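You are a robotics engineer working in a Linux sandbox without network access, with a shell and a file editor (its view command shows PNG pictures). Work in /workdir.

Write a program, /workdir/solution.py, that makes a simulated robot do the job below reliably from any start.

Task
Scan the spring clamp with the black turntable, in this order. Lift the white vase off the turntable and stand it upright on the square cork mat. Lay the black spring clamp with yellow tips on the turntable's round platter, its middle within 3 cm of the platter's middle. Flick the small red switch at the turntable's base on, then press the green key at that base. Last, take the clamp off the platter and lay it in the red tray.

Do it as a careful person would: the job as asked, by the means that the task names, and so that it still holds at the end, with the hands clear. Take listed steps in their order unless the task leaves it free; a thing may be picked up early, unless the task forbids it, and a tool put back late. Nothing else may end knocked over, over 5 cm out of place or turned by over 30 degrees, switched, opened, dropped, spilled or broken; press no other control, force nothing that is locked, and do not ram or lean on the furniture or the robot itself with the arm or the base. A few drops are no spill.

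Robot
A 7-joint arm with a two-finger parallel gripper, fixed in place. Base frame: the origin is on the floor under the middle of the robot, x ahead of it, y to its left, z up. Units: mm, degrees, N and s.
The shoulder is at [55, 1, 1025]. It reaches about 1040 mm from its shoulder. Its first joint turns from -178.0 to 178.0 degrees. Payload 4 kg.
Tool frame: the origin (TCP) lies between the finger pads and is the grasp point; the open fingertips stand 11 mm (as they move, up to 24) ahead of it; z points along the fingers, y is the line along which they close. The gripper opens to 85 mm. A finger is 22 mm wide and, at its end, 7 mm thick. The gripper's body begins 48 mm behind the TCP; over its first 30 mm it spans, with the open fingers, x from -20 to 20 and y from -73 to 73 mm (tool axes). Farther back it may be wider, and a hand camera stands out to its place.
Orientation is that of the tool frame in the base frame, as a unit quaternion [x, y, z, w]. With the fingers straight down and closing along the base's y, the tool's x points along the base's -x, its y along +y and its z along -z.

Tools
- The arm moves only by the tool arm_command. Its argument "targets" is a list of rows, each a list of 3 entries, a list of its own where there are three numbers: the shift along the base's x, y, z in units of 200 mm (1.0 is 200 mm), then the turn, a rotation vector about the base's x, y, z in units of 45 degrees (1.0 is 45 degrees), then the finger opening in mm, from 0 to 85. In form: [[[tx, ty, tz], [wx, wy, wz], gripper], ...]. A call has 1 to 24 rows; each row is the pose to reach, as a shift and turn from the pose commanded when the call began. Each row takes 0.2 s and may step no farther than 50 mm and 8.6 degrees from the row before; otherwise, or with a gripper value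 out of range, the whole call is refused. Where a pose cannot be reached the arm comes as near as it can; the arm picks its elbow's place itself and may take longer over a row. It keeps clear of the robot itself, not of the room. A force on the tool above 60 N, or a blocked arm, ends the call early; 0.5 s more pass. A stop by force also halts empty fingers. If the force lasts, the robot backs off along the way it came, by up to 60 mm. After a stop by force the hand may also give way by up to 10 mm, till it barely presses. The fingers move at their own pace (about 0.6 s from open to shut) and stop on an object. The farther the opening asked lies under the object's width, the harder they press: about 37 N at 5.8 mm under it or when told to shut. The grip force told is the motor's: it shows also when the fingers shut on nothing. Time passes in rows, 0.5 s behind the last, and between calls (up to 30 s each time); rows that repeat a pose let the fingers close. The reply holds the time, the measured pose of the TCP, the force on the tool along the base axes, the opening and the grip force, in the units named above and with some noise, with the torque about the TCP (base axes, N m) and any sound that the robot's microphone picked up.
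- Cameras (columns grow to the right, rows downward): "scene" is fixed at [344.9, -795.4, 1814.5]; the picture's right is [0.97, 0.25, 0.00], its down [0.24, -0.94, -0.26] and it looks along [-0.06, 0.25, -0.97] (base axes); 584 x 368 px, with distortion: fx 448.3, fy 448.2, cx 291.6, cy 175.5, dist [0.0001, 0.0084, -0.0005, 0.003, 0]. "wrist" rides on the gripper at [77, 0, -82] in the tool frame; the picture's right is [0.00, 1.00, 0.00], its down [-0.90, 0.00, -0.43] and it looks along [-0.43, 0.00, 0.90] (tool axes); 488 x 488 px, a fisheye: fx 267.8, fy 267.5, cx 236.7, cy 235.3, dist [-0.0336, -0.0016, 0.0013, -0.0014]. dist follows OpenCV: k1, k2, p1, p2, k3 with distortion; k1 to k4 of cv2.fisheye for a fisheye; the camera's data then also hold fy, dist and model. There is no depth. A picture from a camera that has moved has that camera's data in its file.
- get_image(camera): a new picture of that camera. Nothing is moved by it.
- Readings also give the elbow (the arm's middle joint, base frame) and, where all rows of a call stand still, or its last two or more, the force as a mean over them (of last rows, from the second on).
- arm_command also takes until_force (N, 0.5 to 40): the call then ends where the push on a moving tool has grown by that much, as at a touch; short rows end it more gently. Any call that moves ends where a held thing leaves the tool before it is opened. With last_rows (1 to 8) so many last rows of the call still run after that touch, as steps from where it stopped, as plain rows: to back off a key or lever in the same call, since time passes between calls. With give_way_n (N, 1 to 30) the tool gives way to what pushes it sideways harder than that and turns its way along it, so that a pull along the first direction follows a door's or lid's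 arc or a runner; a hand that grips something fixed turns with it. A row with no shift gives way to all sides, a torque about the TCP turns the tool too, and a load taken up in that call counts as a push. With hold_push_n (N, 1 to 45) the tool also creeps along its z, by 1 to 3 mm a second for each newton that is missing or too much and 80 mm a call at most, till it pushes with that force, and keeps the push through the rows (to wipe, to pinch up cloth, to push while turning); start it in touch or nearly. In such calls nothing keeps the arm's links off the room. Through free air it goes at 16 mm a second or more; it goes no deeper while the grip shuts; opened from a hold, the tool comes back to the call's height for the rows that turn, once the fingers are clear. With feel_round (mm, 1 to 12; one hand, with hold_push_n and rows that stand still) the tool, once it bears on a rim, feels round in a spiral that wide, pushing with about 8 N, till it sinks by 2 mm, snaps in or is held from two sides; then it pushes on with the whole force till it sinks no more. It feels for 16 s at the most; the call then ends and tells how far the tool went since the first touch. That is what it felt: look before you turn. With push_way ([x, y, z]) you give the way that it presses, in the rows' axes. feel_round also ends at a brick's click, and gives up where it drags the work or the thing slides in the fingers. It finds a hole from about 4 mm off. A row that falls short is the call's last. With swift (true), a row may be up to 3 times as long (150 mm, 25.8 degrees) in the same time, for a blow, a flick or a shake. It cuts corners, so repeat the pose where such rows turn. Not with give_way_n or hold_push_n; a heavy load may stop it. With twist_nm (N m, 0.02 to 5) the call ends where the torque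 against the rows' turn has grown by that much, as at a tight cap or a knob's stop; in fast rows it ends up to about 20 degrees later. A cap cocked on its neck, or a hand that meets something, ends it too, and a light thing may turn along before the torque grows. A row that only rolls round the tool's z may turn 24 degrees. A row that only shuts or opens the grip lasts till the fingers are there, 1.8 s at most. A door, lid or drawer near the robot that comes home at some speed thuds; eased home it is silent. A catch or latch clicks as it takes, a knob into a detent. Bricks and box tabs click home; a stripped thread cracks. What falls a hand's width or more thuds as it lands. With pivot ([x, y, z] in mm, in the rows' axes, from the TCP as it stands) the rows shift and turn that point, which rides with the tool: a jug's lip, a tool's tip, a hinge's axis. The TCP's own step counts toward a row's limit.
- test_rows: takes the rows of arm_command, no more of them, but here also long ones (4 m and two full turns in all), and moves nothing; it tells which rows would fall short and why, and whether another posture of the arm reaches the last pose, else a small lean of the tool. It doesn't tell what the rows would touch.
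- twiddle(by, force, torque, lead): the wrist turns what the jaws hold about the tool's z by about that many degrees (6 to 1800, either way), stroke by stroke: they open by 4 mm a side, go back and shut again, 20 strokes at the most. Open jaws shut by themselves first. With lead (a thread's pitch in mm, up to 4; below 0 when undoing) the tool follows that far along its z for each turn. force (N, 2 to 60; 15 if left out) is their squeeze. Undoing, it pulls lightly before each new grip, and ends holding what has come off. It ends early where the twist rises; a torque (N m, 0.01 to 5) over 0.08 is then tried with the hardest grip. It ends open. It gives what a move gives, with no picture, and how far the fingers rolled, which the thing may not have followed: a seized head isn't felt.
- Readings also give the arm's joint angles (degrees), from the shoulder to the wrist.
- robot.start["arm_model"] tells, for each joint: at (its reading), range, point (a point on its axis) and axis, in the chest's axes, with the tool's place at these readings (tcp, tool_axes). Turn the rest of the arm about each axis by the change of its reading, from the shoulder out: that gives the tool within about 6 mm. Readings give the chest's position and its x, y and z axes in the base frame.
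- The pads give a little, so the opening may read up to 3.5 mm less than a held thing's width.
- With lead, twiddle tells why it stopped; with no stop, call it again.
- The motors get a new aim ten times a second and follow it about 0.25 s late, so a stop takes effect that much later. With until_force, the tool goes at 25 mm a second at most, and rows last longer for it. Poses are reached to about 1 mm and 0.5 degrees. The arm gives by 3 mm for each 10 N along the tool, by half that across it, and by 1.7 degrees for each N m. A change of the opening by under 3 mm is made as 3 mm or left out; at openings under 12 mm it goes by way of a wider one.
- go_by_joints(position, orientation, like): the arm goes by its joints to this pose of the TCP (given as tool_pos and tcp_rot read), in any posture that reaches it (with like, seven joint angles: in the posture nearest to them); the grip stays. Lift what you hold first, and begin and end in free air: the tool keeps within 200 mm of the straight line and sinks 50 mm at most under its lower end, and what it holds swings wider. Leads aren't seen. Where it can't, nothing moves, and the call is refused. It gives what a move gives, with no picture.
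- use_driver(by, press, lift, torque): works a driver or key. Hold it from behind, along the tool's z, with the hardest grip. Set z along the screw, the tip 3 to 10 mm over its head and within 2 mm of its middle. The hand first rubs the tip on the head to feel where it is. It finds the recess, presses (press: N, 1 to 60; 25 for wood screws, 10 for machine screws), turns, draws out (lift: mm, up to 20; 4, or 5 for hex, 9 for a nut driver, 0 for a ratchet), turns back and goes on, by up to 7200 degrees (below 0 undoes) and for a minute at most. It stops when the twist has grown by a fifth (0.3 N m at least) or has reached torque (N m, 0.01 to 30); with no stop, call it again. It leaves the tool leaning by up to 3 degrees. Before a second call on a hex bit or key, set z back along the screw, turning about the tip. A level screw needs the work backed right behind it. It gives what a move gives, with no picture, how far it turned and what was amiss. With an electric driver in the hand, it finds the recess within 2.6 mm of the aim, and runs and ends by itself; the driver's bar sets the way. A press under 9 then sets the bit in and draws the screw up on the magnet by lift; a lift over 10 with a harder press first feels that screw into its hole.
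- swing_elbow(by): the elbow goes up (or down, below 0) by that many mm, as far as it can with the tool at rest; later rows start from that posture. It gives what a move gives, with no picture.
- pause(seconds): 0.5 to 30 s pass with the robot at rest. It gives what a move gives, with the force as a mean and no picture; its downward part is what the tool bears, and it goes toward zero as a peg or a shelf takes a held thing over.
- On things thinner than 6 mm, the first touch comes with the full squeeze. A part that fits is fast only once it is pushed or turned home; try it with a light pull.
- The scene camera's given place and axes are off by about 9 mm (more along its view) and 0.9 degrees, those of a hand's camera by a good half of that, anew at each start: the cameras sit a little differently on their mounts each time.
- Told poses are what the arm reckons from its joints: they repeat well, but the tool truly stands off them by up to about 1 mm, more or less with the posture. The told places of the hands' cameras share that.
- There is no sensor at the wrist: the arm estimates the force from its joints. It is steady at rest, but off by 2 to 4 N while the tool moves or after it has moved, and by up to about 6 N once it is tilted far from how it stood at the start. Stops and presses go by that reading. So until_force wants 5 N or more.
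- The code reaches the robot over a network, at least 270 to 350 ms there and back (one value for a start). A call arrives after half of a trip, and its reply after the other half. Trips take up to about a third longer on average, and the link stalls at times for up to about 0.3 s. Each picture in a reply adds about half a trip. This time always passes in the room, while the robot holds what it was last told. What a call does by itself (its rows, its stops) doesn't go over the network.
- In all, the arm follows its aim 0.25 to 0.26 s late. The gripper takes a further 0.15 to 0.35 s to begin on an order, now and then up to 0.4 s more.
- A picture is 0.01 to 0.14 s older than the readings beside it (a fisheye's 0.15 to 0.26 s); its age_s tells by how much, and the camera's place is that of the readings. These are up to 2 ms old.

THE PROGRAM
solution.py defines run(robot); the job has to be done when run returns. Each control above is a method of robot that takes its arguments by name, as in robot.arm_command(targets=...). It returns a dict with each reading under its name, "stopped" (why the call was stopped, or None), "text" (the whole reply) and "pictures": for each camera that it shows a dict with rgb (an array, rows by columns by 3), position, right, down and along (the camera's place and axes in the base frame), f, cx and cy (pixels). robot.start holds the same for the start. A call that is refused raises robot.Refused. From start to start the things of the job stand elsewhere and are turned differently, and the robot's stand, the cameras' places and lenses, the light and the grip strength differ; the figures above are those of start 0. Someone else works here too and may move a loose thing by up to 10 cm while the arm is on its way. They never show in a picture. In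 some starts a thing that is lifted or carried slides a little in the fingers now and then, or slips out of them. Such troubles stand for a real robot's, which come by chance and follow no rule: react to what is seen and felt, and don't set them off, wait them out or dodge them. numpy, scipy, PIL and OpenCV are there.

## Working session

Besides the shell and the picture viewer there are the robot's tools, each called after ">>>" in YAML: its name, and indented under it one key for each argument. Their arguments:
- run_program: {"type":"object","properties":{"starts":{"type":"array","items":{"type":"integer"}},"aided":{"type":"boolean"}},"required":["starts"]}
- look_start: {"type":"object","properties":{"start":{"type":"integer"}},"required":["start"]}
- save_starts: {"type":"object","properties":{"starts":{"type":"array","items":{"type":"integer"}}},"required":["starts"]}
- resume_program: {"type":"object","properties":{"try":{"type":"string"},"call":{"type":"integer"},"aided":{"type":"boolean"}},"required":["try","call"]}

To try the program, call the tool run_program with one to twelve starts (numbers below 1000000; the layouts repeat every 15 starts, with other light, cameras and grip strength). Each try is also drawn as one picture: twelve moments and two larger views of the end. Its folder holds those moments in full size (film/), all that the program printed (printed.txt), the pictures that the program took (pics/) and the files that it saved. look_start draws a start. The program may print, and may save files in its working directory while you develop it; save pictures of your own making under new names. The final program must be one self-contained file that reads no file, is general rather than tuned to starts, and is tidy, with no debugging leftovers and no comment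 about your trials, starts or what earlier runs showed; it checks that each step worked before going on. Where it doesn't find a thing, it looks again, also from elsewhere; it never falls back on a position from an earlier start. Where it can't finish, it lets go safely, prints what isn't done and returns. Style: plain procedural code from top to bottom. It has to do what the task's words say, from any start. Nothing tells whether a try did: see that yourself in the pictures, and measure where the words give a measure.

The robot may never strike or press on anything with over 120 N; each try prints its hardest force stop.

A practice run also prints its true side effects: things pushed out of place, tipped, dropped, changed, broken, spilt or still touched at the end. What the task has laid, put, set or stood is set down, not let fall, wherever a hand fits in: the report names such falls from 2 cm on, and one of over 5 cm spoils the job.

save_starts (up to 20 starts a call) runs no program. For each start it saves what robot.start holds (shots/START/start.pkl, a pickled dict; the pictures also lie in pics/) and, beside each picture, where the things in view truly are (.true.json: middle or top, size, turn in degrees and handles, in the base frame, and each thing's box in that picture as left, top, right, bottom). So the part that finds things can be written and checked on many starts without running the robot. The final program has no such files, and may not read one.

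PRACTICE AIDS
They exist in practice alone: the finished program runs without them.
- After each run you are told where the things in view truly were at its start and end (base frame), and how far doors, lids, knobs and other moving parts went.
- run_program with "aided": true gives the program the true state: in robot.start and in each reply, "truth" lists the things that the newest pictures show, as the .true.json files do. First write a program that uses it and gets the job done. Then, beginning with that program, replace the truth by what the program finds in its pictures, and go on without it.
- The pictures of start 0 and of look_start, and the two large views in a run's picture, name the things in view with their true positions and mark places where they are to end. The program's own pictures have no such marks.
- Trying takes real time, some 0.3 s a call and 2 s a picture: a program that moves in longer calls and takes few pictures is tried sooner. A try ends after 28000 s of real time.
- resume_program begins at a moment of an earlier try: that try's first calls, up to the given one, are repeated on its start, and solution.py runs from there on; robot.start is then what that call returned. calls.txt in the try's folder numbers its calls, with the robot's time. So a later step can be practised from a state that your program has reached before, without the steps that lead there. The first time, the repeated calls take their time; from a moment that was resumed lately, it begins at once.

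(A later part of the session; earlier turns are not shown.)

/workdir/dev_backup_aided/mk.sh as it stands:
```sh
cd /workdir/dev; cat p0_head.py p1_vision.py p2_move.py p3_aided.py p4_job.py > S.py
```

```bash
cd /workdir && cp runs/031_start117/solution.py solution.py; for s in 4 7 10; do echo == $s; grep -h "SLIPTEST\|CAUGHT\|SLIDE\|left the\|LETDOWN\|heard\|lower_until\|locate vase\|locate mat\|FAILED" runs/045_start$s/log.txt | sed 's/  */ /g' | cut -c1-150; done
```

```text
== 4
 35.1 locate mat [503.5 165.8 719.8] yaw 35 tilt 0 ERR [-1.5 0.8 -0.2] 0.5 tt 0
 38.9 locate vase [597. 504.4 786.8] yaw 13 tilt 0 ERR [-2. 0.4 -0.2] 0.0 tt 0
 40.9 locate vase [596.9 504.3 786.8] yaw 6 tilt 0 ERR [-2.1 0.3 -0.2] 0.0 tt 0
 60.8 SLIPTEST 0.15 [593. 440. 844.] 0.0 [594.9 444. 808.9] yaw 7 tilt 1 ERR [ -8. -51.3 21.9] 0.0 tt 0
 63.4 catch_vase SLIDE False w 0.0 f 27.1 [593. 440. 844.]
 70.3 let_down LETDOWN vase
 72.7 locate vase [600.8 496.1 786.8] yaw 7 tilt 0 ERR [-2.2 0.1 -0.2] 0.0 tt 0
 101.8 lower_until_touch vase height 0.8 lean 0 force [-1. 2.7 -0.5]
 109.8 locate vase [501.2 167.2 729.8] yaw -6 tilt 0 ERR [-1.8 1.2 -0.2] 0.0 tt 0
 111.9 locate vase [501.3 167.3 729.8] yaw -10 tilt 0 ERR [-1.7 1.3 -0.2] 0.0 tt 0
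 141.6 lower_until_touch vase height -0.4 lean 0 force [-0.2 4.9 0.3]
 148.4 locate vase [596.7 505.8 786.8] yaw 41 tilt 0 ERR [-2.3 0.8 -0.2] 0.0 tt 0
 172.9 SLIPTEST 0.85 [522. 192. 790.] 0.0 [522.3 196.3 755.6] yaw 46 tilt 0 ERR [-106.6 -43.5 56.6] 0.0 tt 101
 175.4 catch_vase SLIDE False w 0.0 f 25.9 [522. 192. 790.]
 182.3 let_down LETDOWN vase
 185.3 locate vase [590.4 206.6 760.4] yaw -136 tilt 102 ERR [-2.3 -0.5 0.8] 0.0 tt 101
 212.4 lower_until_touch vase height 1.5 lean 0 force [ 0.4 6.3 -1.5]
 221.0 locate vase [495.5 166.2 729.8] yaw 106 tilt 0 ERR [-2.5 1.2 -0.2] 0.0 tt 0
 223.1 locate vase [496. 166.3 729.8] yaw 80 tilt 0 ERR [-2. 1.3 -0.2] 0.0 tt 0
 252.9 lower_until_touch vase height -0.6 lean 0 force [-1.2 3.7 -0.3]
 260.0 locate vase [596.1 506.2 786.8] yaw 137 tilt 0 ERR [-2.9 1.2 -0.2] 0.0 tt 0
 282.1 SLIPTEST 0.6 [556. 269. 800.] 62.4 [557. 272.3 765.4] yaw 141 tilt 1 ERR [-0.7 6.5 30.4] 0.0 tt 34
 286.5 catch_vase SLIDE True w 62.4 f 33.4 [556. 269. 828.]
 286.5 CAUGHT [557.1 272.3 764.8] yaw 141 tilt 1 ERR [-0.7 5.4 2.8] 0.0 tt 34
 294.0 lower_until_touch vase height 6.3 lean 0 force [0. 2.9 0. ]
 296.5 heard thud
== 7
 34.8 locate mat [445.2 83.3 720.5] yaw 20 tilt 0 ERR [ 0.2 -0.7 0.5] 0.1 tt 0
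 39.8 locate vase [576.4 475.3 787.5] yaw -14 tilt 0 ERR [ 2.4 -0.7 0.5] 0.0 tt 0
 41.8 locate vase [576.3 475.2 787.5] yaw -25 tilt 0 ERR [ 2.3 -0.8 0.5] 0.0 tt 0
 61.9 SLIPTEST 0.15 [572. 400. 845.] 61.6 [575.8 400.3 810.4] yaw -33 tilt 0 ERR [10.1 -1. 23.4] 0.0 tt 0
 66.2 catch_vase SLIDE True w 61.6 f 41.8 [572. 400. 874.]
 66.2 CAUGHT [575.4 400.1 809.2] yaw -33 tilt 1 ERR [ 9.8 -1.2 -6.8] 0.0 tt 0
 79.9 lower_until_touch vase height -7.3 lean 0 force [ 4. -2.2 1.9]
 88.1 locate vase [439. 74.8 730.5] yaw -115 tilt 0 ERR [ 2. -1.2 0.5] 0.0 tt 0
 90.6 locate vase [438.9 74.7 730.5] yaw -124 tilt 0 ERR [ 1.9 -1.3 0.5] 0.0 tt 0
 121.4 lower_until_touch vase height 0.4 lean 0 force [ 1.4 -2.1 2.6]
 128.4 locate vase [579.6 474.4 787.5] yaw -46 tilt 0 ERR [ 2.6 -0.6 0.5] 0.0 tt 0
 154.2 SLIPTEST 0.85 [471. 106. 794.] 60.4 [474.8 103.4 758. ] yaw -88 tilt 0 ERR [-1.8 2.3 34. ] 0.0 tt 16
 158.9 catch_vase SLIDE True w 60.4 f 40.6 [472. 106. 825.]
 158.9 CAUGHT [475. 102.9 756.8] yaw -88 tilt 0 ERR [-1.7 1.7 1.8] 0.0 tt 16
 167.7 locate mat [407.5 53.3 720.5] yaw 17 tilt 0 ERR [ 1.5 -2.7 0.5] 0.5 tt 0
 175.9 lower_until_touch vase height 4.2 lean 0 force [ 1.4 -1.8 -1.1]
 185.5 locate vase [419.7 38.2 730.5] yaw 13 tilt 0 ERR [ 0.7 -0.8 0.5] 0.0 tt 0
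 190.9 locate vase [420.6 37.6 730.5] yaw 20 tilt 0 ERR [ 1.6 -1.4 0.5] 0.0 tt 0
 224.0 lower_until_touch vase height 0.5 lean 0 force [ 0.5 -0.8 0.4]
 230.8 locate vase [579.1 475.2 787.5] yaw 104 tilt 0 ERR [ 2.1 -0.8 0.5] 0.0 tt 0
 253.7 SLIPTEST 0.6 [509. 184. 802.] 64.0 [512.2 182.7 766.6] yaw 69 tilt 1 ERR [ 3. 1.3 23.6] 0.0 tt 6
 257.9 catch_vase SLIDE True w 64.0 f 41.8 [509. 184. 825.]
 257.9 CAUGHT [511.7 183. 766.3] yaw 69 tilt 1 ERR [ 2.5 1.7 -0.7] 0.0 tt 6
 266.7 lower_until_touch vase height 0.6 lean 0 force [ 2.3 -1.8 1.3]
 276.9 locate vase [411.5 56.6 730.5] yaw 76 tilt 0 ERR [ 1.5 -1.4 0.5] 0.0 tt 0
 282.4 locate vase [410.8 57.3 730.5] yaw 71 tilt 0 ERR [ 0.8 -0.7 0.5] 0.0 tt 0
 315.6 lower_until_touch vase height 1.0 lean 0 force [ 0.3 -1.6 -1. ]
 322.4 locate vase [577.9 475.7 787.5] yaw 60 tilt 0 ERR [ 1.9 -1.3 0.5] 0.0 tt 0
 343.7 SLIPTEST 0.3 [558. 320. 821.] 45.2 [561.7 318.2 785.5] yaw 43 tilt 1 ERR [-9.9 3.7 65.5] 0.0 tt 0
 346.2 catch_vase SLIDE False w 45.2 f 41.3 [558. 320. 821.]
 349.5 lower_until_touch vase height 65.1 lean 1 force [ 1.7 -3. 0.5]
 354.0 let_down LETDOWN vase
 356.7 locate vase [574. 312.7 720.5] yaw 21 tilt 0 ERR [ 2. -0.3 0.5] 0.0 tt 0
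 385.1 lower_until_touch vase height -0.2 lean 0 force [-0.1 -1.2 -0.9]
 394.8 locate vase [407. 54.4 730.5] yaw 6 tilt 0 ERR [ 1. -0.6 0.5] 0.0 tt 0
 396.8 locate vase [407.2 54.5 730.5] yaw 2 tilt 0 ERR [ 1.2 -0.5 0.5] 0.0 tt 0
 430.0 lower_until_touch vase height 0.8 lean 0 force [-0.6 -2.3 -0.5]
 436.7 locate vase [577.5 475.4 787.5] yaw -12 tilt 0 ERR [ 2.5 -0.6 0.5] 0.0 tt 0
 458.5 SLIPTEST 0.45 [535. 243. 795.] 49.6 [538.4 241.5 759.5] yaw -39 tilt 1 ERR [ 19.2 -10.2 39.5] 0.0 tt 0
 463.6 catch_vase SLIDE True w 49.6 f 41.2 [535. 243. 853.]
 463.6 CAUGHT [537.4 242.3 759.1] yaw -39 tilt 1 ERR [ 18.1 -9.3 -19.9] 0.0 tt 0
 475.7 locate mat [408. 53.8 720.5] yaw 17 tilt 0 ERR [ 1. -1.2 0.5] 0.0 tt 0
 486.5 lower_until_touch vase height -14.6 lean 0 force [-0.2 -1.1 -3.2]
 496.6 locate vase [404.1 36. 730.5] yaw 98 tilt 0 ERR [ 1.1 -1. 0.5] 0.0 tt 0
== 10
 32.1 locate mat [ 367.7 -387.9 719.8] yaw 71 tilt 0 ERR [-0.3 0.1 -0.2] 0.3 tt 0
 36.0 locate vase [ 743.6 -131.9 786.8] yaw 15 tilt 0 ERR [-0.4 0.1 -0.2] 0.0 tt 0
 37.9 locate vase [ 743.8 -131.9 786.8] yaw 12 tilt 0 ERR [-0.2 0.1 -0.2] 0.0 tt 0
 45.1 pick vase FAILED w 85.2 f 0.1
 48.1 locate vase [689.4 -96.1 786.8] yaw -30 tilt 0 ERR [-0.6 -0.1 -0.2] 0.0 tt 0
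 67.6 SLIPTEST 0.15 [ 652. -156. 846.] 60.8 [ 654.6 -159.5 810.5] yaw -38 tilt 0 ERR [ 4.5 -9.8 23.5] 0.0 tt 1
 71.7 catch_vase SLIDE True w 60.8 f 43.6 [ 651. -157. 876.]
 71.7 CAUGHT [ 653. -160.7 808.4] yaw -39 tilt 0 ERR [ 4.2 -9.8 -8.6] 0.0 tt 1
 85.3 lower_until_touch vase height -7.8 lean 0 force [0.3 0.8 2.6]
 93.2 locate vase [ 370.2 -376.7 729.8] yaw -83 tilt 0 ERR [-0.8 0.3 -0.2] 0.0 tt 0
 95.1 locate vase [ 369.9 -376.3 729.8] yaw -92 tilt 0 ERR [-1.1 0.7 -0.2] 0.0 tt 0
 125.4 lower_until_touch vase height -0.1 lean 0 force [1.6 0.3 1.5]
 132.1 locate vase [ 744.1 -131.1 786.8] yaw -96 tilt 0 ERR [-0.9 -0.1 -0.2] 0.0 tt 0
 158.7 SLIPTEST 0.85 [ 415. -374. 793.] 61.2 [ 413.7 -378. 757.9] yaw -144 tilt 0 ERR [-2.3 -1.3 32.9] 0.0 tt 11
 162.9 catch_vase SLIDE True w 60.8 f 41.9 [ 415. -374. 822.]
 162.9 CAUGHT [ 414.7 -377.5 755.8] yaw -144 tilt 1 ERR [-1.7 -1. 1.8] 0.0 tt 10
 170.8 locate mat [ 327.1 -384.4 719.8] yaw 67 tilt 0 ERR [-0.9 -0.4 -0.2] 0.5 tt 0
 184.0 lower_until_touch vase height 5.9 lean 0 force [1.1 0.8 1. ]
 191.9 locate vase [ 324.9 -391.7 729.8] yaw -42 tilt 0 ERR [-0.1 0.3 -0.2] 0.0 tt 0
 193.8 locate vase [ 324.8 -391.4 729.8] yaw -50 tilt 0 ERR [-0.2 0.6 -0.2] 0.0 tt 0
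 225.0 lower_until_touch vase height 0.0 lean 0 force [1.6 2.8 1.8]
 232.1 locate vase [ 743.6 -132.3 786.8] yaw 24 tilt 0 ERR [-0.4 -0.3 -0.2] 0.0 tt 0
 256.4 SLIPTEST 0.6 [ 493. -345. 800.] 60.8 [ 496.3 -343.8 764.3] yaw 3 tilt 0 ERR [-11.4 -1.9 27.3] 0.0 tt 19
 260.8 catch_vase SLIDE True w 58.5 f 42.0 [ 493. -344. 828.]
 260.8 CAUGHT [ 496.4 -343.4 760.4] yaw 3 tilt 0 ERR [-13.2 -3.5 -2.6] 0.0 tt 17
 269.2 lower_until_touch vase height 1.4 lean 0 force [1.4 1.6 1.6]
 280.8 locate vase [ 361.6 -368.1 729.8] yaw -10 tilt 0 ERR [-0.4 0.9 -0.2] 0.0 tt 0
 302.4 lower_until_touch vase height 0.2 lean 0 force [0.3 0.8 2.1]
 310.2 locate vase [ 327.6 -384.2 729.8] yaw -16 tilt 0 ERR [-0.4 0.8 -0.2] 0.0 tt 0
 312.6 locate vase [ 327.5 -384.3 729.8] yaw -24 tilt 0 ERR [-0.5 0.7 -0.2] 0.0 tt 0
 343.7 lower_until_touch vase height -0.1 lean 0 force [0.7 0. 0.6]
 350.1 locate vase [ 744.8 -132. 786.8] yaw 3 tilt 0 ERR [-0.2 0. -0.2] 0.0 tt 0
 370.6 SLIPTEST 0.3 [ 627. -262. 815.] 0.0 [ 630.7 -260.1 780.1] yaw -7 tilt 0 ERR [62.8 64.2 81.1] 0.0 tt 101
 373.0 catch_vase SLIDE False w 0.0 f 35.8 [ 627. -262. 815.]
 379.8 let_down LETDOWN vase
 382.5 locate vase [ 601.5 -288.8 760.4] yaw 45 tilt 102 ERR [-0.9 0.5 0.8] 0.0 tt 101
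 411.8 lower_until_touch vase height 0.4 lean 0 force [-1.2 -1.3 2.3]
 420.4 locate vase [ 328. -383.8 729.8] yaw -140 tilt 0 ERR [-0. 0.2 -0.2] 0.0 tt 0
 422.3 locate vase [ 327.8 -383.9 729.8] yaw -132 tilt 0 ERR [-0.2 0.1 -0.2] 0.0 tt 0
 453.4 lower_until_touch vase height 0.2 lean 0 force [1.9 0.1 0.9]
 460.2 locate vase [ 742.4 -131.9 786.8] yaw -107 tilt 0 ERR [-0.6 -0.9 -0.2] 0.0 tt 0
 482.3 SLIPTEST 0.45 [ 561. -307. 793.] 0.0 [ 564.3 -306.1 758.1] yaw -123 tilt 0 ERR [-44.7 -17. 38.1] 0.0 tt 0
 484.6 catch_vase SLIDE False w 0.0 f 33.3 [ 561. -307. 794.]
 491.3 let_down LETDOWN vase
 503.6 locate vase [ 608.3 -289.4 719.8] yaw -24 tilt 0 ERR [-0.7 -0.4 -0.2] 0.0 tt 0
 530.3 lower_until_touch vase height 0.0 lean 0 force [1.7 1.1 0.7]
 538.0 locate vase [ 328.1 -384. 729.8] yaw -55 tilt 0 ERR [ 0.1 0. -0.2] 0.0 tt 0
```

```bash
cd /workdir && md5sum solution.py runs/031_start117/solution.py && ls dev && wc -l dev/p*.py && cat dev/mk.sh && ls runs | tail -30
```

```text
21df3bb5858d47446a4adb1d25db7f64  solution.py
21df3bb5858d47446a4adb1d25db7f64  runs/031_start117/solution.py
S.py
S_022.py
base.py
cal.pkl
cam.py
chk.py
ed.py
fake.py
fallcover.py
fallplan.py
lean.py
matsight.py
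measure.py
mk.sh
mont.py
p0_head.py
p1_vision.py
p2_move.py
p3_aided.py
p3_look.py
p4_job.py
p6_lean.py
p7_grip.py
p8_drops.py
p8_slip.py
p9_debug.py
replay.py
resume.py
solution_010.py
torque.py
tr.py
vasefind.py
x.py
  212 dev/p0_head.py
  311 dev/p1_vision.py
  199 dev/p2_move.py
   57 dev/p3_aided.py
  222 dev/p3_look.py
  449 dev/p4_job.py
   29 dev/p6_lean.py
   42 dev/p7_grip.py
   16 dev/p8_drops.py
   42 dev/p8_slip.py
   81 dev/p9_debug.py
 1660 total
cd /workdir/dev; cat p0_head.py p1_vision.py p2_move.py p3_look.py p4_job.py > S.py
if [ "$1" = final ]; then cp S.py ../solution.py; else cat S.py p9_debug.py > ../solution.py; fi
python -m pyflakes S.py 2>/dev/null; python -c "import sys; sys.path.insert(0,'/workdir'); import solution"
037_start123
037_start20
037_start21
037_start22
037_start23
037_start25
037_start30
038_start22
039_start22
040_start22
041_start119
041_start12
041_start22
041_start28
041_start8
041_start9
042_start119
042_start12
042_start28
042_start8
042_start9
043_start119
043_start22
043_start28
043_start8
044_start13
044_start4
045_start10
045_start4
045_start7
```

```bash
cd /workdir && cat dev/p0_head.py dev/p2_move.py
```

```text
"""Scan a spring clamp on a turntable: vase to the mat, clamp to the platter, switch on,
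key pressed, clamp to the tray.  Lengths are in mm, angles in degrees, forces in N."""
import itertools

import cv2
import numpy as np
from scipy.optimize import least_squares
from scipy.spatial import ConvexHull, cKDTree
from scipy.spatial.transform import Rotation

UP = np.array([0.0, 0.0, 1.0])

# The robot.
FULL_OPEN = 85.0
UPPER_ARM, FOREARM, WRIST_TO_TCP = 420.8, 314.4, 309.5
REACH = (300.0, 729.0)                      # comfortable span from shoulder to wrist
STRONG_REACH = 645.0                        # beyond this span the shoulder has little force to spare
CAMERA_IN_TOOL = np.array([77.0, 0.0, -82.0])
CAMERA_LEAN = 25.5

# The things.  Each has its origin in the middle of its underside.  The turntable's x runs
# from its controls to its back, the clamp's toward its jaws, the tray's along its length.
BENCH_HEIGHT_GUESS = 720.0
HOUSING = (120.0, 110.0, 55.0)              # half length, half width, height
PLATTER_RADIUS, PLATTER_TOP = 97.0, 67.0
SCREW = np.array([109.3, 99.2, 54.7])
DOT_COUNT, DOT_RADIUS, DOT_HEIGHT = 7, 80.2, 67.5
SWITCH_PIVOT = np.array([-120.0, 88.0, 27.0])
KEY_FACE = np.array([-130.0, -85.0, 27.5])
MAT = (50.0, 50.0, 10.0)
TRAY = (90.0, 70.0, 35.0)
TRAY_WALL = 3.0
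VASE_PROFILE = np.array([[0, 20], [12, 27], [35, 34], [58, 28], [82, 14], [100, 20]], float)
VASE_BELLY = np.array([0.0, 0.0, 35.0])
CLAMP_ARM = np.array([[60, 13], [50, 17.6], [35, 20], [10, 21.2], [-12, 23], [-38, 28], [-66, 37]])
CLAMP_SLEEVE = np.array([[-35.6, 36.2], [-70.7, 39.5]])
CLAMP_PIVOT, CLAMP_HEIGHT = 10.0, 24.0
CLAMP_MIDDLE = np.array([0.0, 4.0, 0.0])    # the point that goes over the platter's middle

arm = {}        # the robot, its last reading, the opening asked for and what it holds
world = {}      # the bench's height and the pose (position, rotation) of each thing


class Trouble(Exception):
    """A step cannot be finished."""


# ---------------------------------------------------------------- geometry

def heading(angle):
    return np.array([np.cos(np.radians(angle)), np.sin(np.radians(angle)), 0.0])


def bearing(vector):
    return np.degrees(np.arctan2(vector[1], vector[0]))


def wrap(angle):
    return (angle + 180.0) % 360.0 - 180.0


def turn(axis, angle):
    return Rotation.from_rotvec(np.radians(angle) * np.asarray(axis, float)).as_matrix()


def flat_pose(x, y, z, yaw):
    return np.array([x, y, z], float), turn(UP, yaw)


def yaw_of(pose):
    return bearing(pose[1][:, 0])


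def placed(pose, points):
    return np.asarray(points) @ pose[1].T + pose[0]


def local(pose, points):
    return (np.asarray(points) - pose[0]) @ pose[1]


def compose(a, b):
    return placed(a, b[0]), a[1] @ b[1]


def inverse(pose):
    return -pose[0] @ pose[1], pose[1].T


def shifted(pose, shift):
    return pose[0] + shift, pose[1]


def tool_rotation(azimuth, tilt, spin=0.0):
    """Fingers down and tilted toward the azimuth; with no spin the camera is on top."""
    return turn(UP, azimuth) @ turn([0, -1, 0], tilt) @ turn([1, 0, 0], 180) @ turn(UP, spin)


def box_corners(low, high):
    return np.array(list(itertools.product(*zip(low, high))), float)


def ring(radius, z, count=24):
    return np.array([radius * heading(a) + z * UP for a in np.arange(count) * 360.0 / count])


def outline(half_x, half_y, z, spacing=8.0):
    corners = np.array([[1, 1], [-1, 1], [-1, -1], [1, -1], [1, 1]]) * [half_x, half_y]
    edges = [np.linspace(a, b, int(np.linalg.norm(b - a) / spacing), endpoint=False)
             for a, b in zip(corners, corners[1:])]
    return np.insert(np.vstack(edges), 2, z, axis=1)


def surface_points(name):
    """Points on a thing, in its own frame, for keeping clear of it."""
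    if name == "vase":
        heights = np.linspace(0, 100, 11)
        radii = np.interp(heights, [0, 35, 100], [20, 34, 20])
        return np.vstack([ring(r, z, 16) for z, r in zip(heights, radii)] + [ring(8, 100, 4)])
    if name == "clamp":
        x = np.linspace(-76, 76, 20)
        y = np.interp(x, [-76, -28, -10, 45, 76], [47, 41, 30, 26, 8])
        return np.vstack([np.c_[x, side * y, np.full(20, z)]
                          for side in (-1, 1) for z in (3, CLAMP_HEIGHT)])
    if name == "mat":
        return np.vstack([outline(r, r, MAT[2]) for r in (10, 30, MAT[0])])
    if name == "tray":
        return np.vstack([outline(TRAY[0] - inset, TRAY[1] - inset, z) for inset, z in
                          ((0, TRAY[2]), (TRAY_WALL, TRAY[2]), (TRAY_WALL, 22), (TRAY_WALL, 10))])
    return np.vstack([outline(*HOUSING), outline(HOUSING[0], HOUSING[1], 35)]
                     + [ring(r, PLATTER_TOP, int(r / 2)) for r in (15, 35, 55, 75, PLATTER_RADIUS)])


SURFACE = {name: surface_points(name) for name in ("turntable", "vase", "mat", "clamp", "tray")}
# A fallen vase rests on its belly and its lip; this is its pose from the spot under the belly.
ON_ITS_SIDE = np.array([-34.2, 0.0, 40.6]), turn([0, 1, 0], 102.2)


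def fallen(name, pose):
    return name == "vase" and pose[1][2, 2] < 0.5


def fingertip_lead(opening):
    """How far the fingertips stand ahead of the TCP; they swing forward as they shut."""
    return 24.0 - 57.0 * (0.9947 - np.sqrt(1.0 - (opening / 114.0 - 0.103) ** 2))


def hand_boxes(opening):
    """Boxes (low corner, high corner) round the hand, in the tool frame."""
    tip, half = fingertip_lead(opening), opening / 2
    span = 60 + 13 * opening / FULL_OPEN
    boxes = [([-20, -span, -90], [20, span, -48]), ([-42, -48, -330], [42, 48, -78]),
             ([40, -25, -130], [100, 25, -70])]
    for low, high in (([-11, half, tip - 37], [11, half + 7, tip]),
                      ([-14, half, -48], [14, half + 30, tip - 35])):
        boxes += [(low, high), ([low[0], -high[1], low[2]], [high[0], -low[1], high[2]])]
    return np.array(boxes, float)


def obstacles(*ignored):
    return np.vstack([placed(world[name], SURFACE[name]) for name in SURFACE
                      if name in world and name not in ignored] or [np.zeros((1, 3))])


def hand_clearance(pose, opening, points):
    boxes = hand_boxes(opening)
    points = local(pose, points)[:, None]
    gaps = np.maximum(np.maximum(boxes[:, 0] - points, points - boxes[:, 1]), 0)
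    return np.sqrt((gaps ** 2).sum(axis=2).min())


def lowest_point(pose, opening):
    boxes = hand_boxes(opening)
    return pose[0][2] + np.minimum(boxes[:, 0] * pose[1][2], boxes[:, 1] * pose[1][2]).sum(axis=1).min()


def radial(point):
    return bearing(point - arm["shoulder"])


def wrist_offset(pose):
    return pose[0] - WRIST_TO_TCP * pose[1][:, 2] - arm["shoulder"]


def wrist_twist(pose):
    """Roughly the last joint's angle: how far the camera's side is turned from straight out."""
    outward = heading(radial(pose[0]))
    swing = Rotation.align_vectors([-UP], [pose[1][:, 2]])[0]
    return wrap(bearing(swing.apply(pose[1][:, 0])) - bearing(outward))


def posture(pose):
    """The joint angles that give a pose with the elbow up and the wrist bent the usual way."""
    wrist = wrist_offset(pose)
    span = np.linalg.norm(wrist)
    rise = np.degrees(np.arcsin(wrist[2] / span))
    at_shoulder, at_wrist = (np.degrees(np.arccos(np.clip((span ** 2 + a ** 2 - b ** 2) / (2 * span * a), -1, 1)))
                             for a, b in ((UPPER_ARM, FOREARM), (FOREARM, UPPER_ARM)))
    hand = tool_rotation(bearing(wrist), 90 + rise - at_wrist).T @ pose[1]
    return np.array([bearing(wrist), 90 - rise - at_shoulder, 0, at_shoulder + at_wrist, -bearing(-hand[:, 2]),
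                     np.degrees(np.arccos(np.clip(hand[2, 2], -1, 1))), bearing(hand[2])])


def strain(pose):
    """Zero for a pose that the arm reaches with ease, 100 and more where it does not reach it."""
    span = np.linalg.norm(wrist_offset(pose))
    twist = abs(wrist_twist(pose))
    beyond = max(REACH[0] - span, span - REACH[1], twist - 125)
    if beyond > 0:
        return 100.0 + beyond
    roll, bend = np.abs(posture(pose)[4:6])
    return max(beyond + 40, 0) / 6 + twist / 40 + max(roll - 70, 0) / 30 + max(20 - bend, 0) / 6


# ---------------------------------------------------------------- moving

def remember(reading):
    arm["reading"] = reading
    return reading


def tool_pose():
    reading = arm["reading"]
    return np.array(reading["tool_pos"], float), Rotation.from_quat(reading["tcp_rot"]).as_matrix()


def felt_force():
    return np.array(arm["reading"].get("mean force", arm["reading"]["wrist_force"]), float)


def follow(poses, **guards):
    """Go through the poses, one to a row.  False if the arm was stopped or fell short."""
    for first in range(0, len(poses), 24):
        batch, base = poses[first:first + 24], arm["aim"]
        rows = [[((position - base[0]) / 200).tolist(),
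                 (Rotation.from_matrix(rotation @ base[1].T).as_rotvec(degrees=True) / 45).tolist(),
                 float(arm["opening"])] for position, rotation in batch]
        reading = remember(arm["robot"].arm_command(targets=rows, **guards))
        arm["clicks"] += "click" in str(reading.get("heard"))
        if reading["stopped"] or "short" in reading["text"]:
            arm["aim"] = tool_pose()
            return False
        arm["aim"] = batch[-1]
    return True


def straight(start, end, step):
    swing = Rotation.from_matrix(end[1] @ start[1].T).as_rotvec()
    count = int(max(np.linalg.norm(end[0] - start[0]) / step, np.degrees(np.linalg.norm(swing)) / 7)) + 1
    return [(start[0] + s * (end[0] - start[0]), Rotation.from_rotvec(s * swing).as_matrix() @ start[1])
            for s in np.arange(1, count + 1) / count]


def move(pose, step=20.0, rest=1, **guards):
    return follow(straight(arm["aim"], pose, step) + [pose] * rest, **guards)


def set_opening(opening):
    arm["opening"] = opening
    follow([arm["aim"]] * 5)
    return arm["reading"]["width"]


def sweep(start, end, step):
    """Poses along an arc round the robot, with the wrist turning the way that keeps it off its limit."""
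    def described(pose):
        offset = pose[0] - arm["shoulder"]
        twist = wrist_twist(pose)
        lean = Rotation.from_matrix(turn(UP, -bearing(offset)) @ pose[1]
                                    @ tool_rotation(twist, 0).T).as_rotvec()
        return np.r_[np.hypot(*offset[:2]), bearing(offset), offset[2], twist, lean]

    def pose_at(values):
        position = arm["shoulder"] + values[0] * heading(values[1]) + values[2] * UP
        return position, (turn(UP, values[1]) @ Rotation.from_rotvec(values[4:]).as_matrix()
                          @ tool_rotation(values[3], 0))

    a, b = described(start), described(end)
    probes = [pose_at(a + s * (b - a)) for s in np.linspace(0, 1, 11)]
    rows = max(max(np.linalg.norm(q[0] - p[0]) / step,
                   np.degrees(Rotation.from_matrix(q[1] @ p[1].T).magnitude()) / 7.5)
               for p, q in zip(probes, probes[1:]))
    count = int(10 * rows) + 1
    return [pose_at(a + s * (b - a)) for s in np.arange(1, count + 1) / count]


def room_at(pose, points):
    """The gap between the hand, with what it holds, and the bench or the other things."""
    room = min(hand_clearance(pose, arm["opening"], points.data),
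               lowest_point(pose, arm["opening"]) - world["bench"])
    if arm["held"]:
        name, grip = arm["held"]
        load = placed(compose(pose, grip), SURFACE[name])
        room = min(room, points.query(load)[0].min(), load[:, 2].min() - world["bench"])
    return room


def things_in_the_way():
    return cKDTree(obstacles(arm["held"][0] if arm["held"] else None))


def kept_low(poses, first, last, points):
    """The poses between two heights, let down in gentle slopes as far as the things beneath allow."""
    heights = []
    for pose in poses:
        while pose[0][2] > min(first, last) + 5 and room_at(shifted(pose, -5 * UP), points) >= 20:
            pose = shifted(pose, -5 * UP)
        heights.append(pose[0][2])
    rows = np.arange(len(poses) + 2)
    heights = np.max([first, *heights, last] - 12 * np.abs(rows - rows[1:-1, None]), axis=1)
    return [(np.append(position[:2], height), rotation) for (position, rotation), height in zip(poses, heights)]


def free_path(goal):
    """Poses to a goal in free air, rising as far as it takes to pass over the things on the way.
    The vase may break, so it is carried slowly and low."""
    start, points = arm["aim"], things_in_the_way()
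    load = arm["held"] and arm["held"][0]
    step = {"vase": 15.0, "clamp": 25.0, None: 45.0}[load]
    for height in min(start[0][2], goal[0][2]) + np.arange(0, 300, 10):
        above = [shifted(pose, max(height - pose[0][2], 0) * UP) for pose in (start, goal)]
        across = sweep(*above, step)
        if all(room_at(pose, points) >= 20 for pose in above + across):
            break
    if load == "vase":
        across = kept_low(across, above[0][0][2], goal[0][2], points)
    rise = straight(start, above[0], 20) if height > start[0][2] else []
    descent = straight(across[-1], goal, 20) if height > goal[0][2] else []
    return rise + across + descent + [goal]


def aloft(pose):
    """The pose raised well over everything on the bench, and drawn in as far as the reach demands."""
    pose = shifted(pose, max(world["bench"] + 320 - pose[0][2], 0) * UP)
    outward = heading(radial(pose[0]))
    return min((shifted(pose, shift * outward) for shift in range(-200, 101, 20)),
               key=lambda moved: strain(moved) + np.linalg.norm(moved[0] - pose[0]) / 40)


def wound_up():
    return np.any(np.abs(arm["reading"]["joint angles"])[[2, 4, 6]] > [85, 90, 160])


def unwind(goal, elbow_aside=0.0):
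    """Ease the last joint off its limit, rise clear of the things, and go by the joints to high
    above the goal, with the elbow up or somewhat aside and the wrist not rolled over."""
    robot, last_joint = arm["robot"], arm["reading"]["joint angles"][6]
    roll = np.sign(last_joint) * np.clip(abs(last_joint) - 130, 0, 45)
    move((arm["aim"][0] + 60 * UP, arm["aim"][1] @ turn(UP, roll)))
    if not move(aloft(arm["aim"]), 30):
        return
    over = aloft(goal)
    like = posture(over) + elbow_aside * np.eye(7)[2]
    if abs(like[4]) > 90:
        like[4:] = wrap(like[4] + 180), -like[5], wrap(like[6] + 180)
    try:
        remember(robot.go_by_joints(position=over[0].tolist(), like=like.tolist(),
                                    orientation=Rotation.from_matrix(over[1]).as_quat().tolist()))
    except robot.Refused:
        remember(robot.swing_elbow(by=300))
    arm["aim"] = tool_pose()


def travel(goal):
    """Go to a pose in free air, in a posture that leaves the joints room to work."""
    for attempt in range(3):
        arrived = follow(free_path(goal))
        arm["aim"] = tool_pose()
        if arm["reading"]["stopped"] or attempt == 2 or arrived and (attempt or not wound_up()):
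            return arrived
        unwind(goal)


def brace(goal):
    """Swing the elbow out, away from where the fingers point: so the shoulder bears less of
    the arm's weight and has more left to lift with.  The hand is at the goal and ends there."""
    side = np.sign(wrap(radial(goal[0]) - bearing(goal[1][:, 2])))
    if side * arm["reading"]["joint angles"][2] < 10:
        unwind(goal, 60 * side)
        if not follow(free_path(goal)):
            return False
    drop = arm["reading"]["elbow"][2] - arm["shoulder"][2] - 40
    if drop > 15:
        remember(arm["robot"].swing_elbow(by=-float(drop)))
    arm["aim"] = tool_pose()
    return not arm["reading"]["stopped"]


def viewpoint(target, distance, azimuth=0.0, slant=10.0):
    """A pose from which the hand's camera sees the target clear of the fingers.

    The azimuth counts from straight out and the slant from straight down; the pose departs
    from both as little as the arm's reach and the things nearby allow.  What the hand holds
    is kept level."""
    options = []
    for swing, lean in itertools.product(range(-90, 91, 15), range(-10, 41, 5)):
        direction = radial(target) + azimuth + swing
        if arm["held"]:
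            rotation = turn(UP, direction - bearing(arm["aim"][1][:, 0])) @ arm["aim"][1]
            sight = rotation @ turn([0, 1, 0], 22 + lean / 2 - CAMERA_LEAN)[:, 2]
        else:
            rotation = tool_rotation(direction, slant + lean + CAMERA_LEAN - 10)
            sight = tool_rotation(direction, slant + lean)[:, 2]
        pose = target - distance * sight - rotation @ CAMERA_IN_TOOL, rotation
        options.append((strain(pose) + abs(swing) / 10 + abs(lean) / 4, pose))
    options.sort(key=lambda option: option[0])
    points = things_in_the_way()
    for cost, pose in options:
        if cost < 100 and room_at(pose, points) > 20:
            return pose
    return viewpoint(target, distance + 40, azimuth, slant) if distance < 500 else options[0][1]
```

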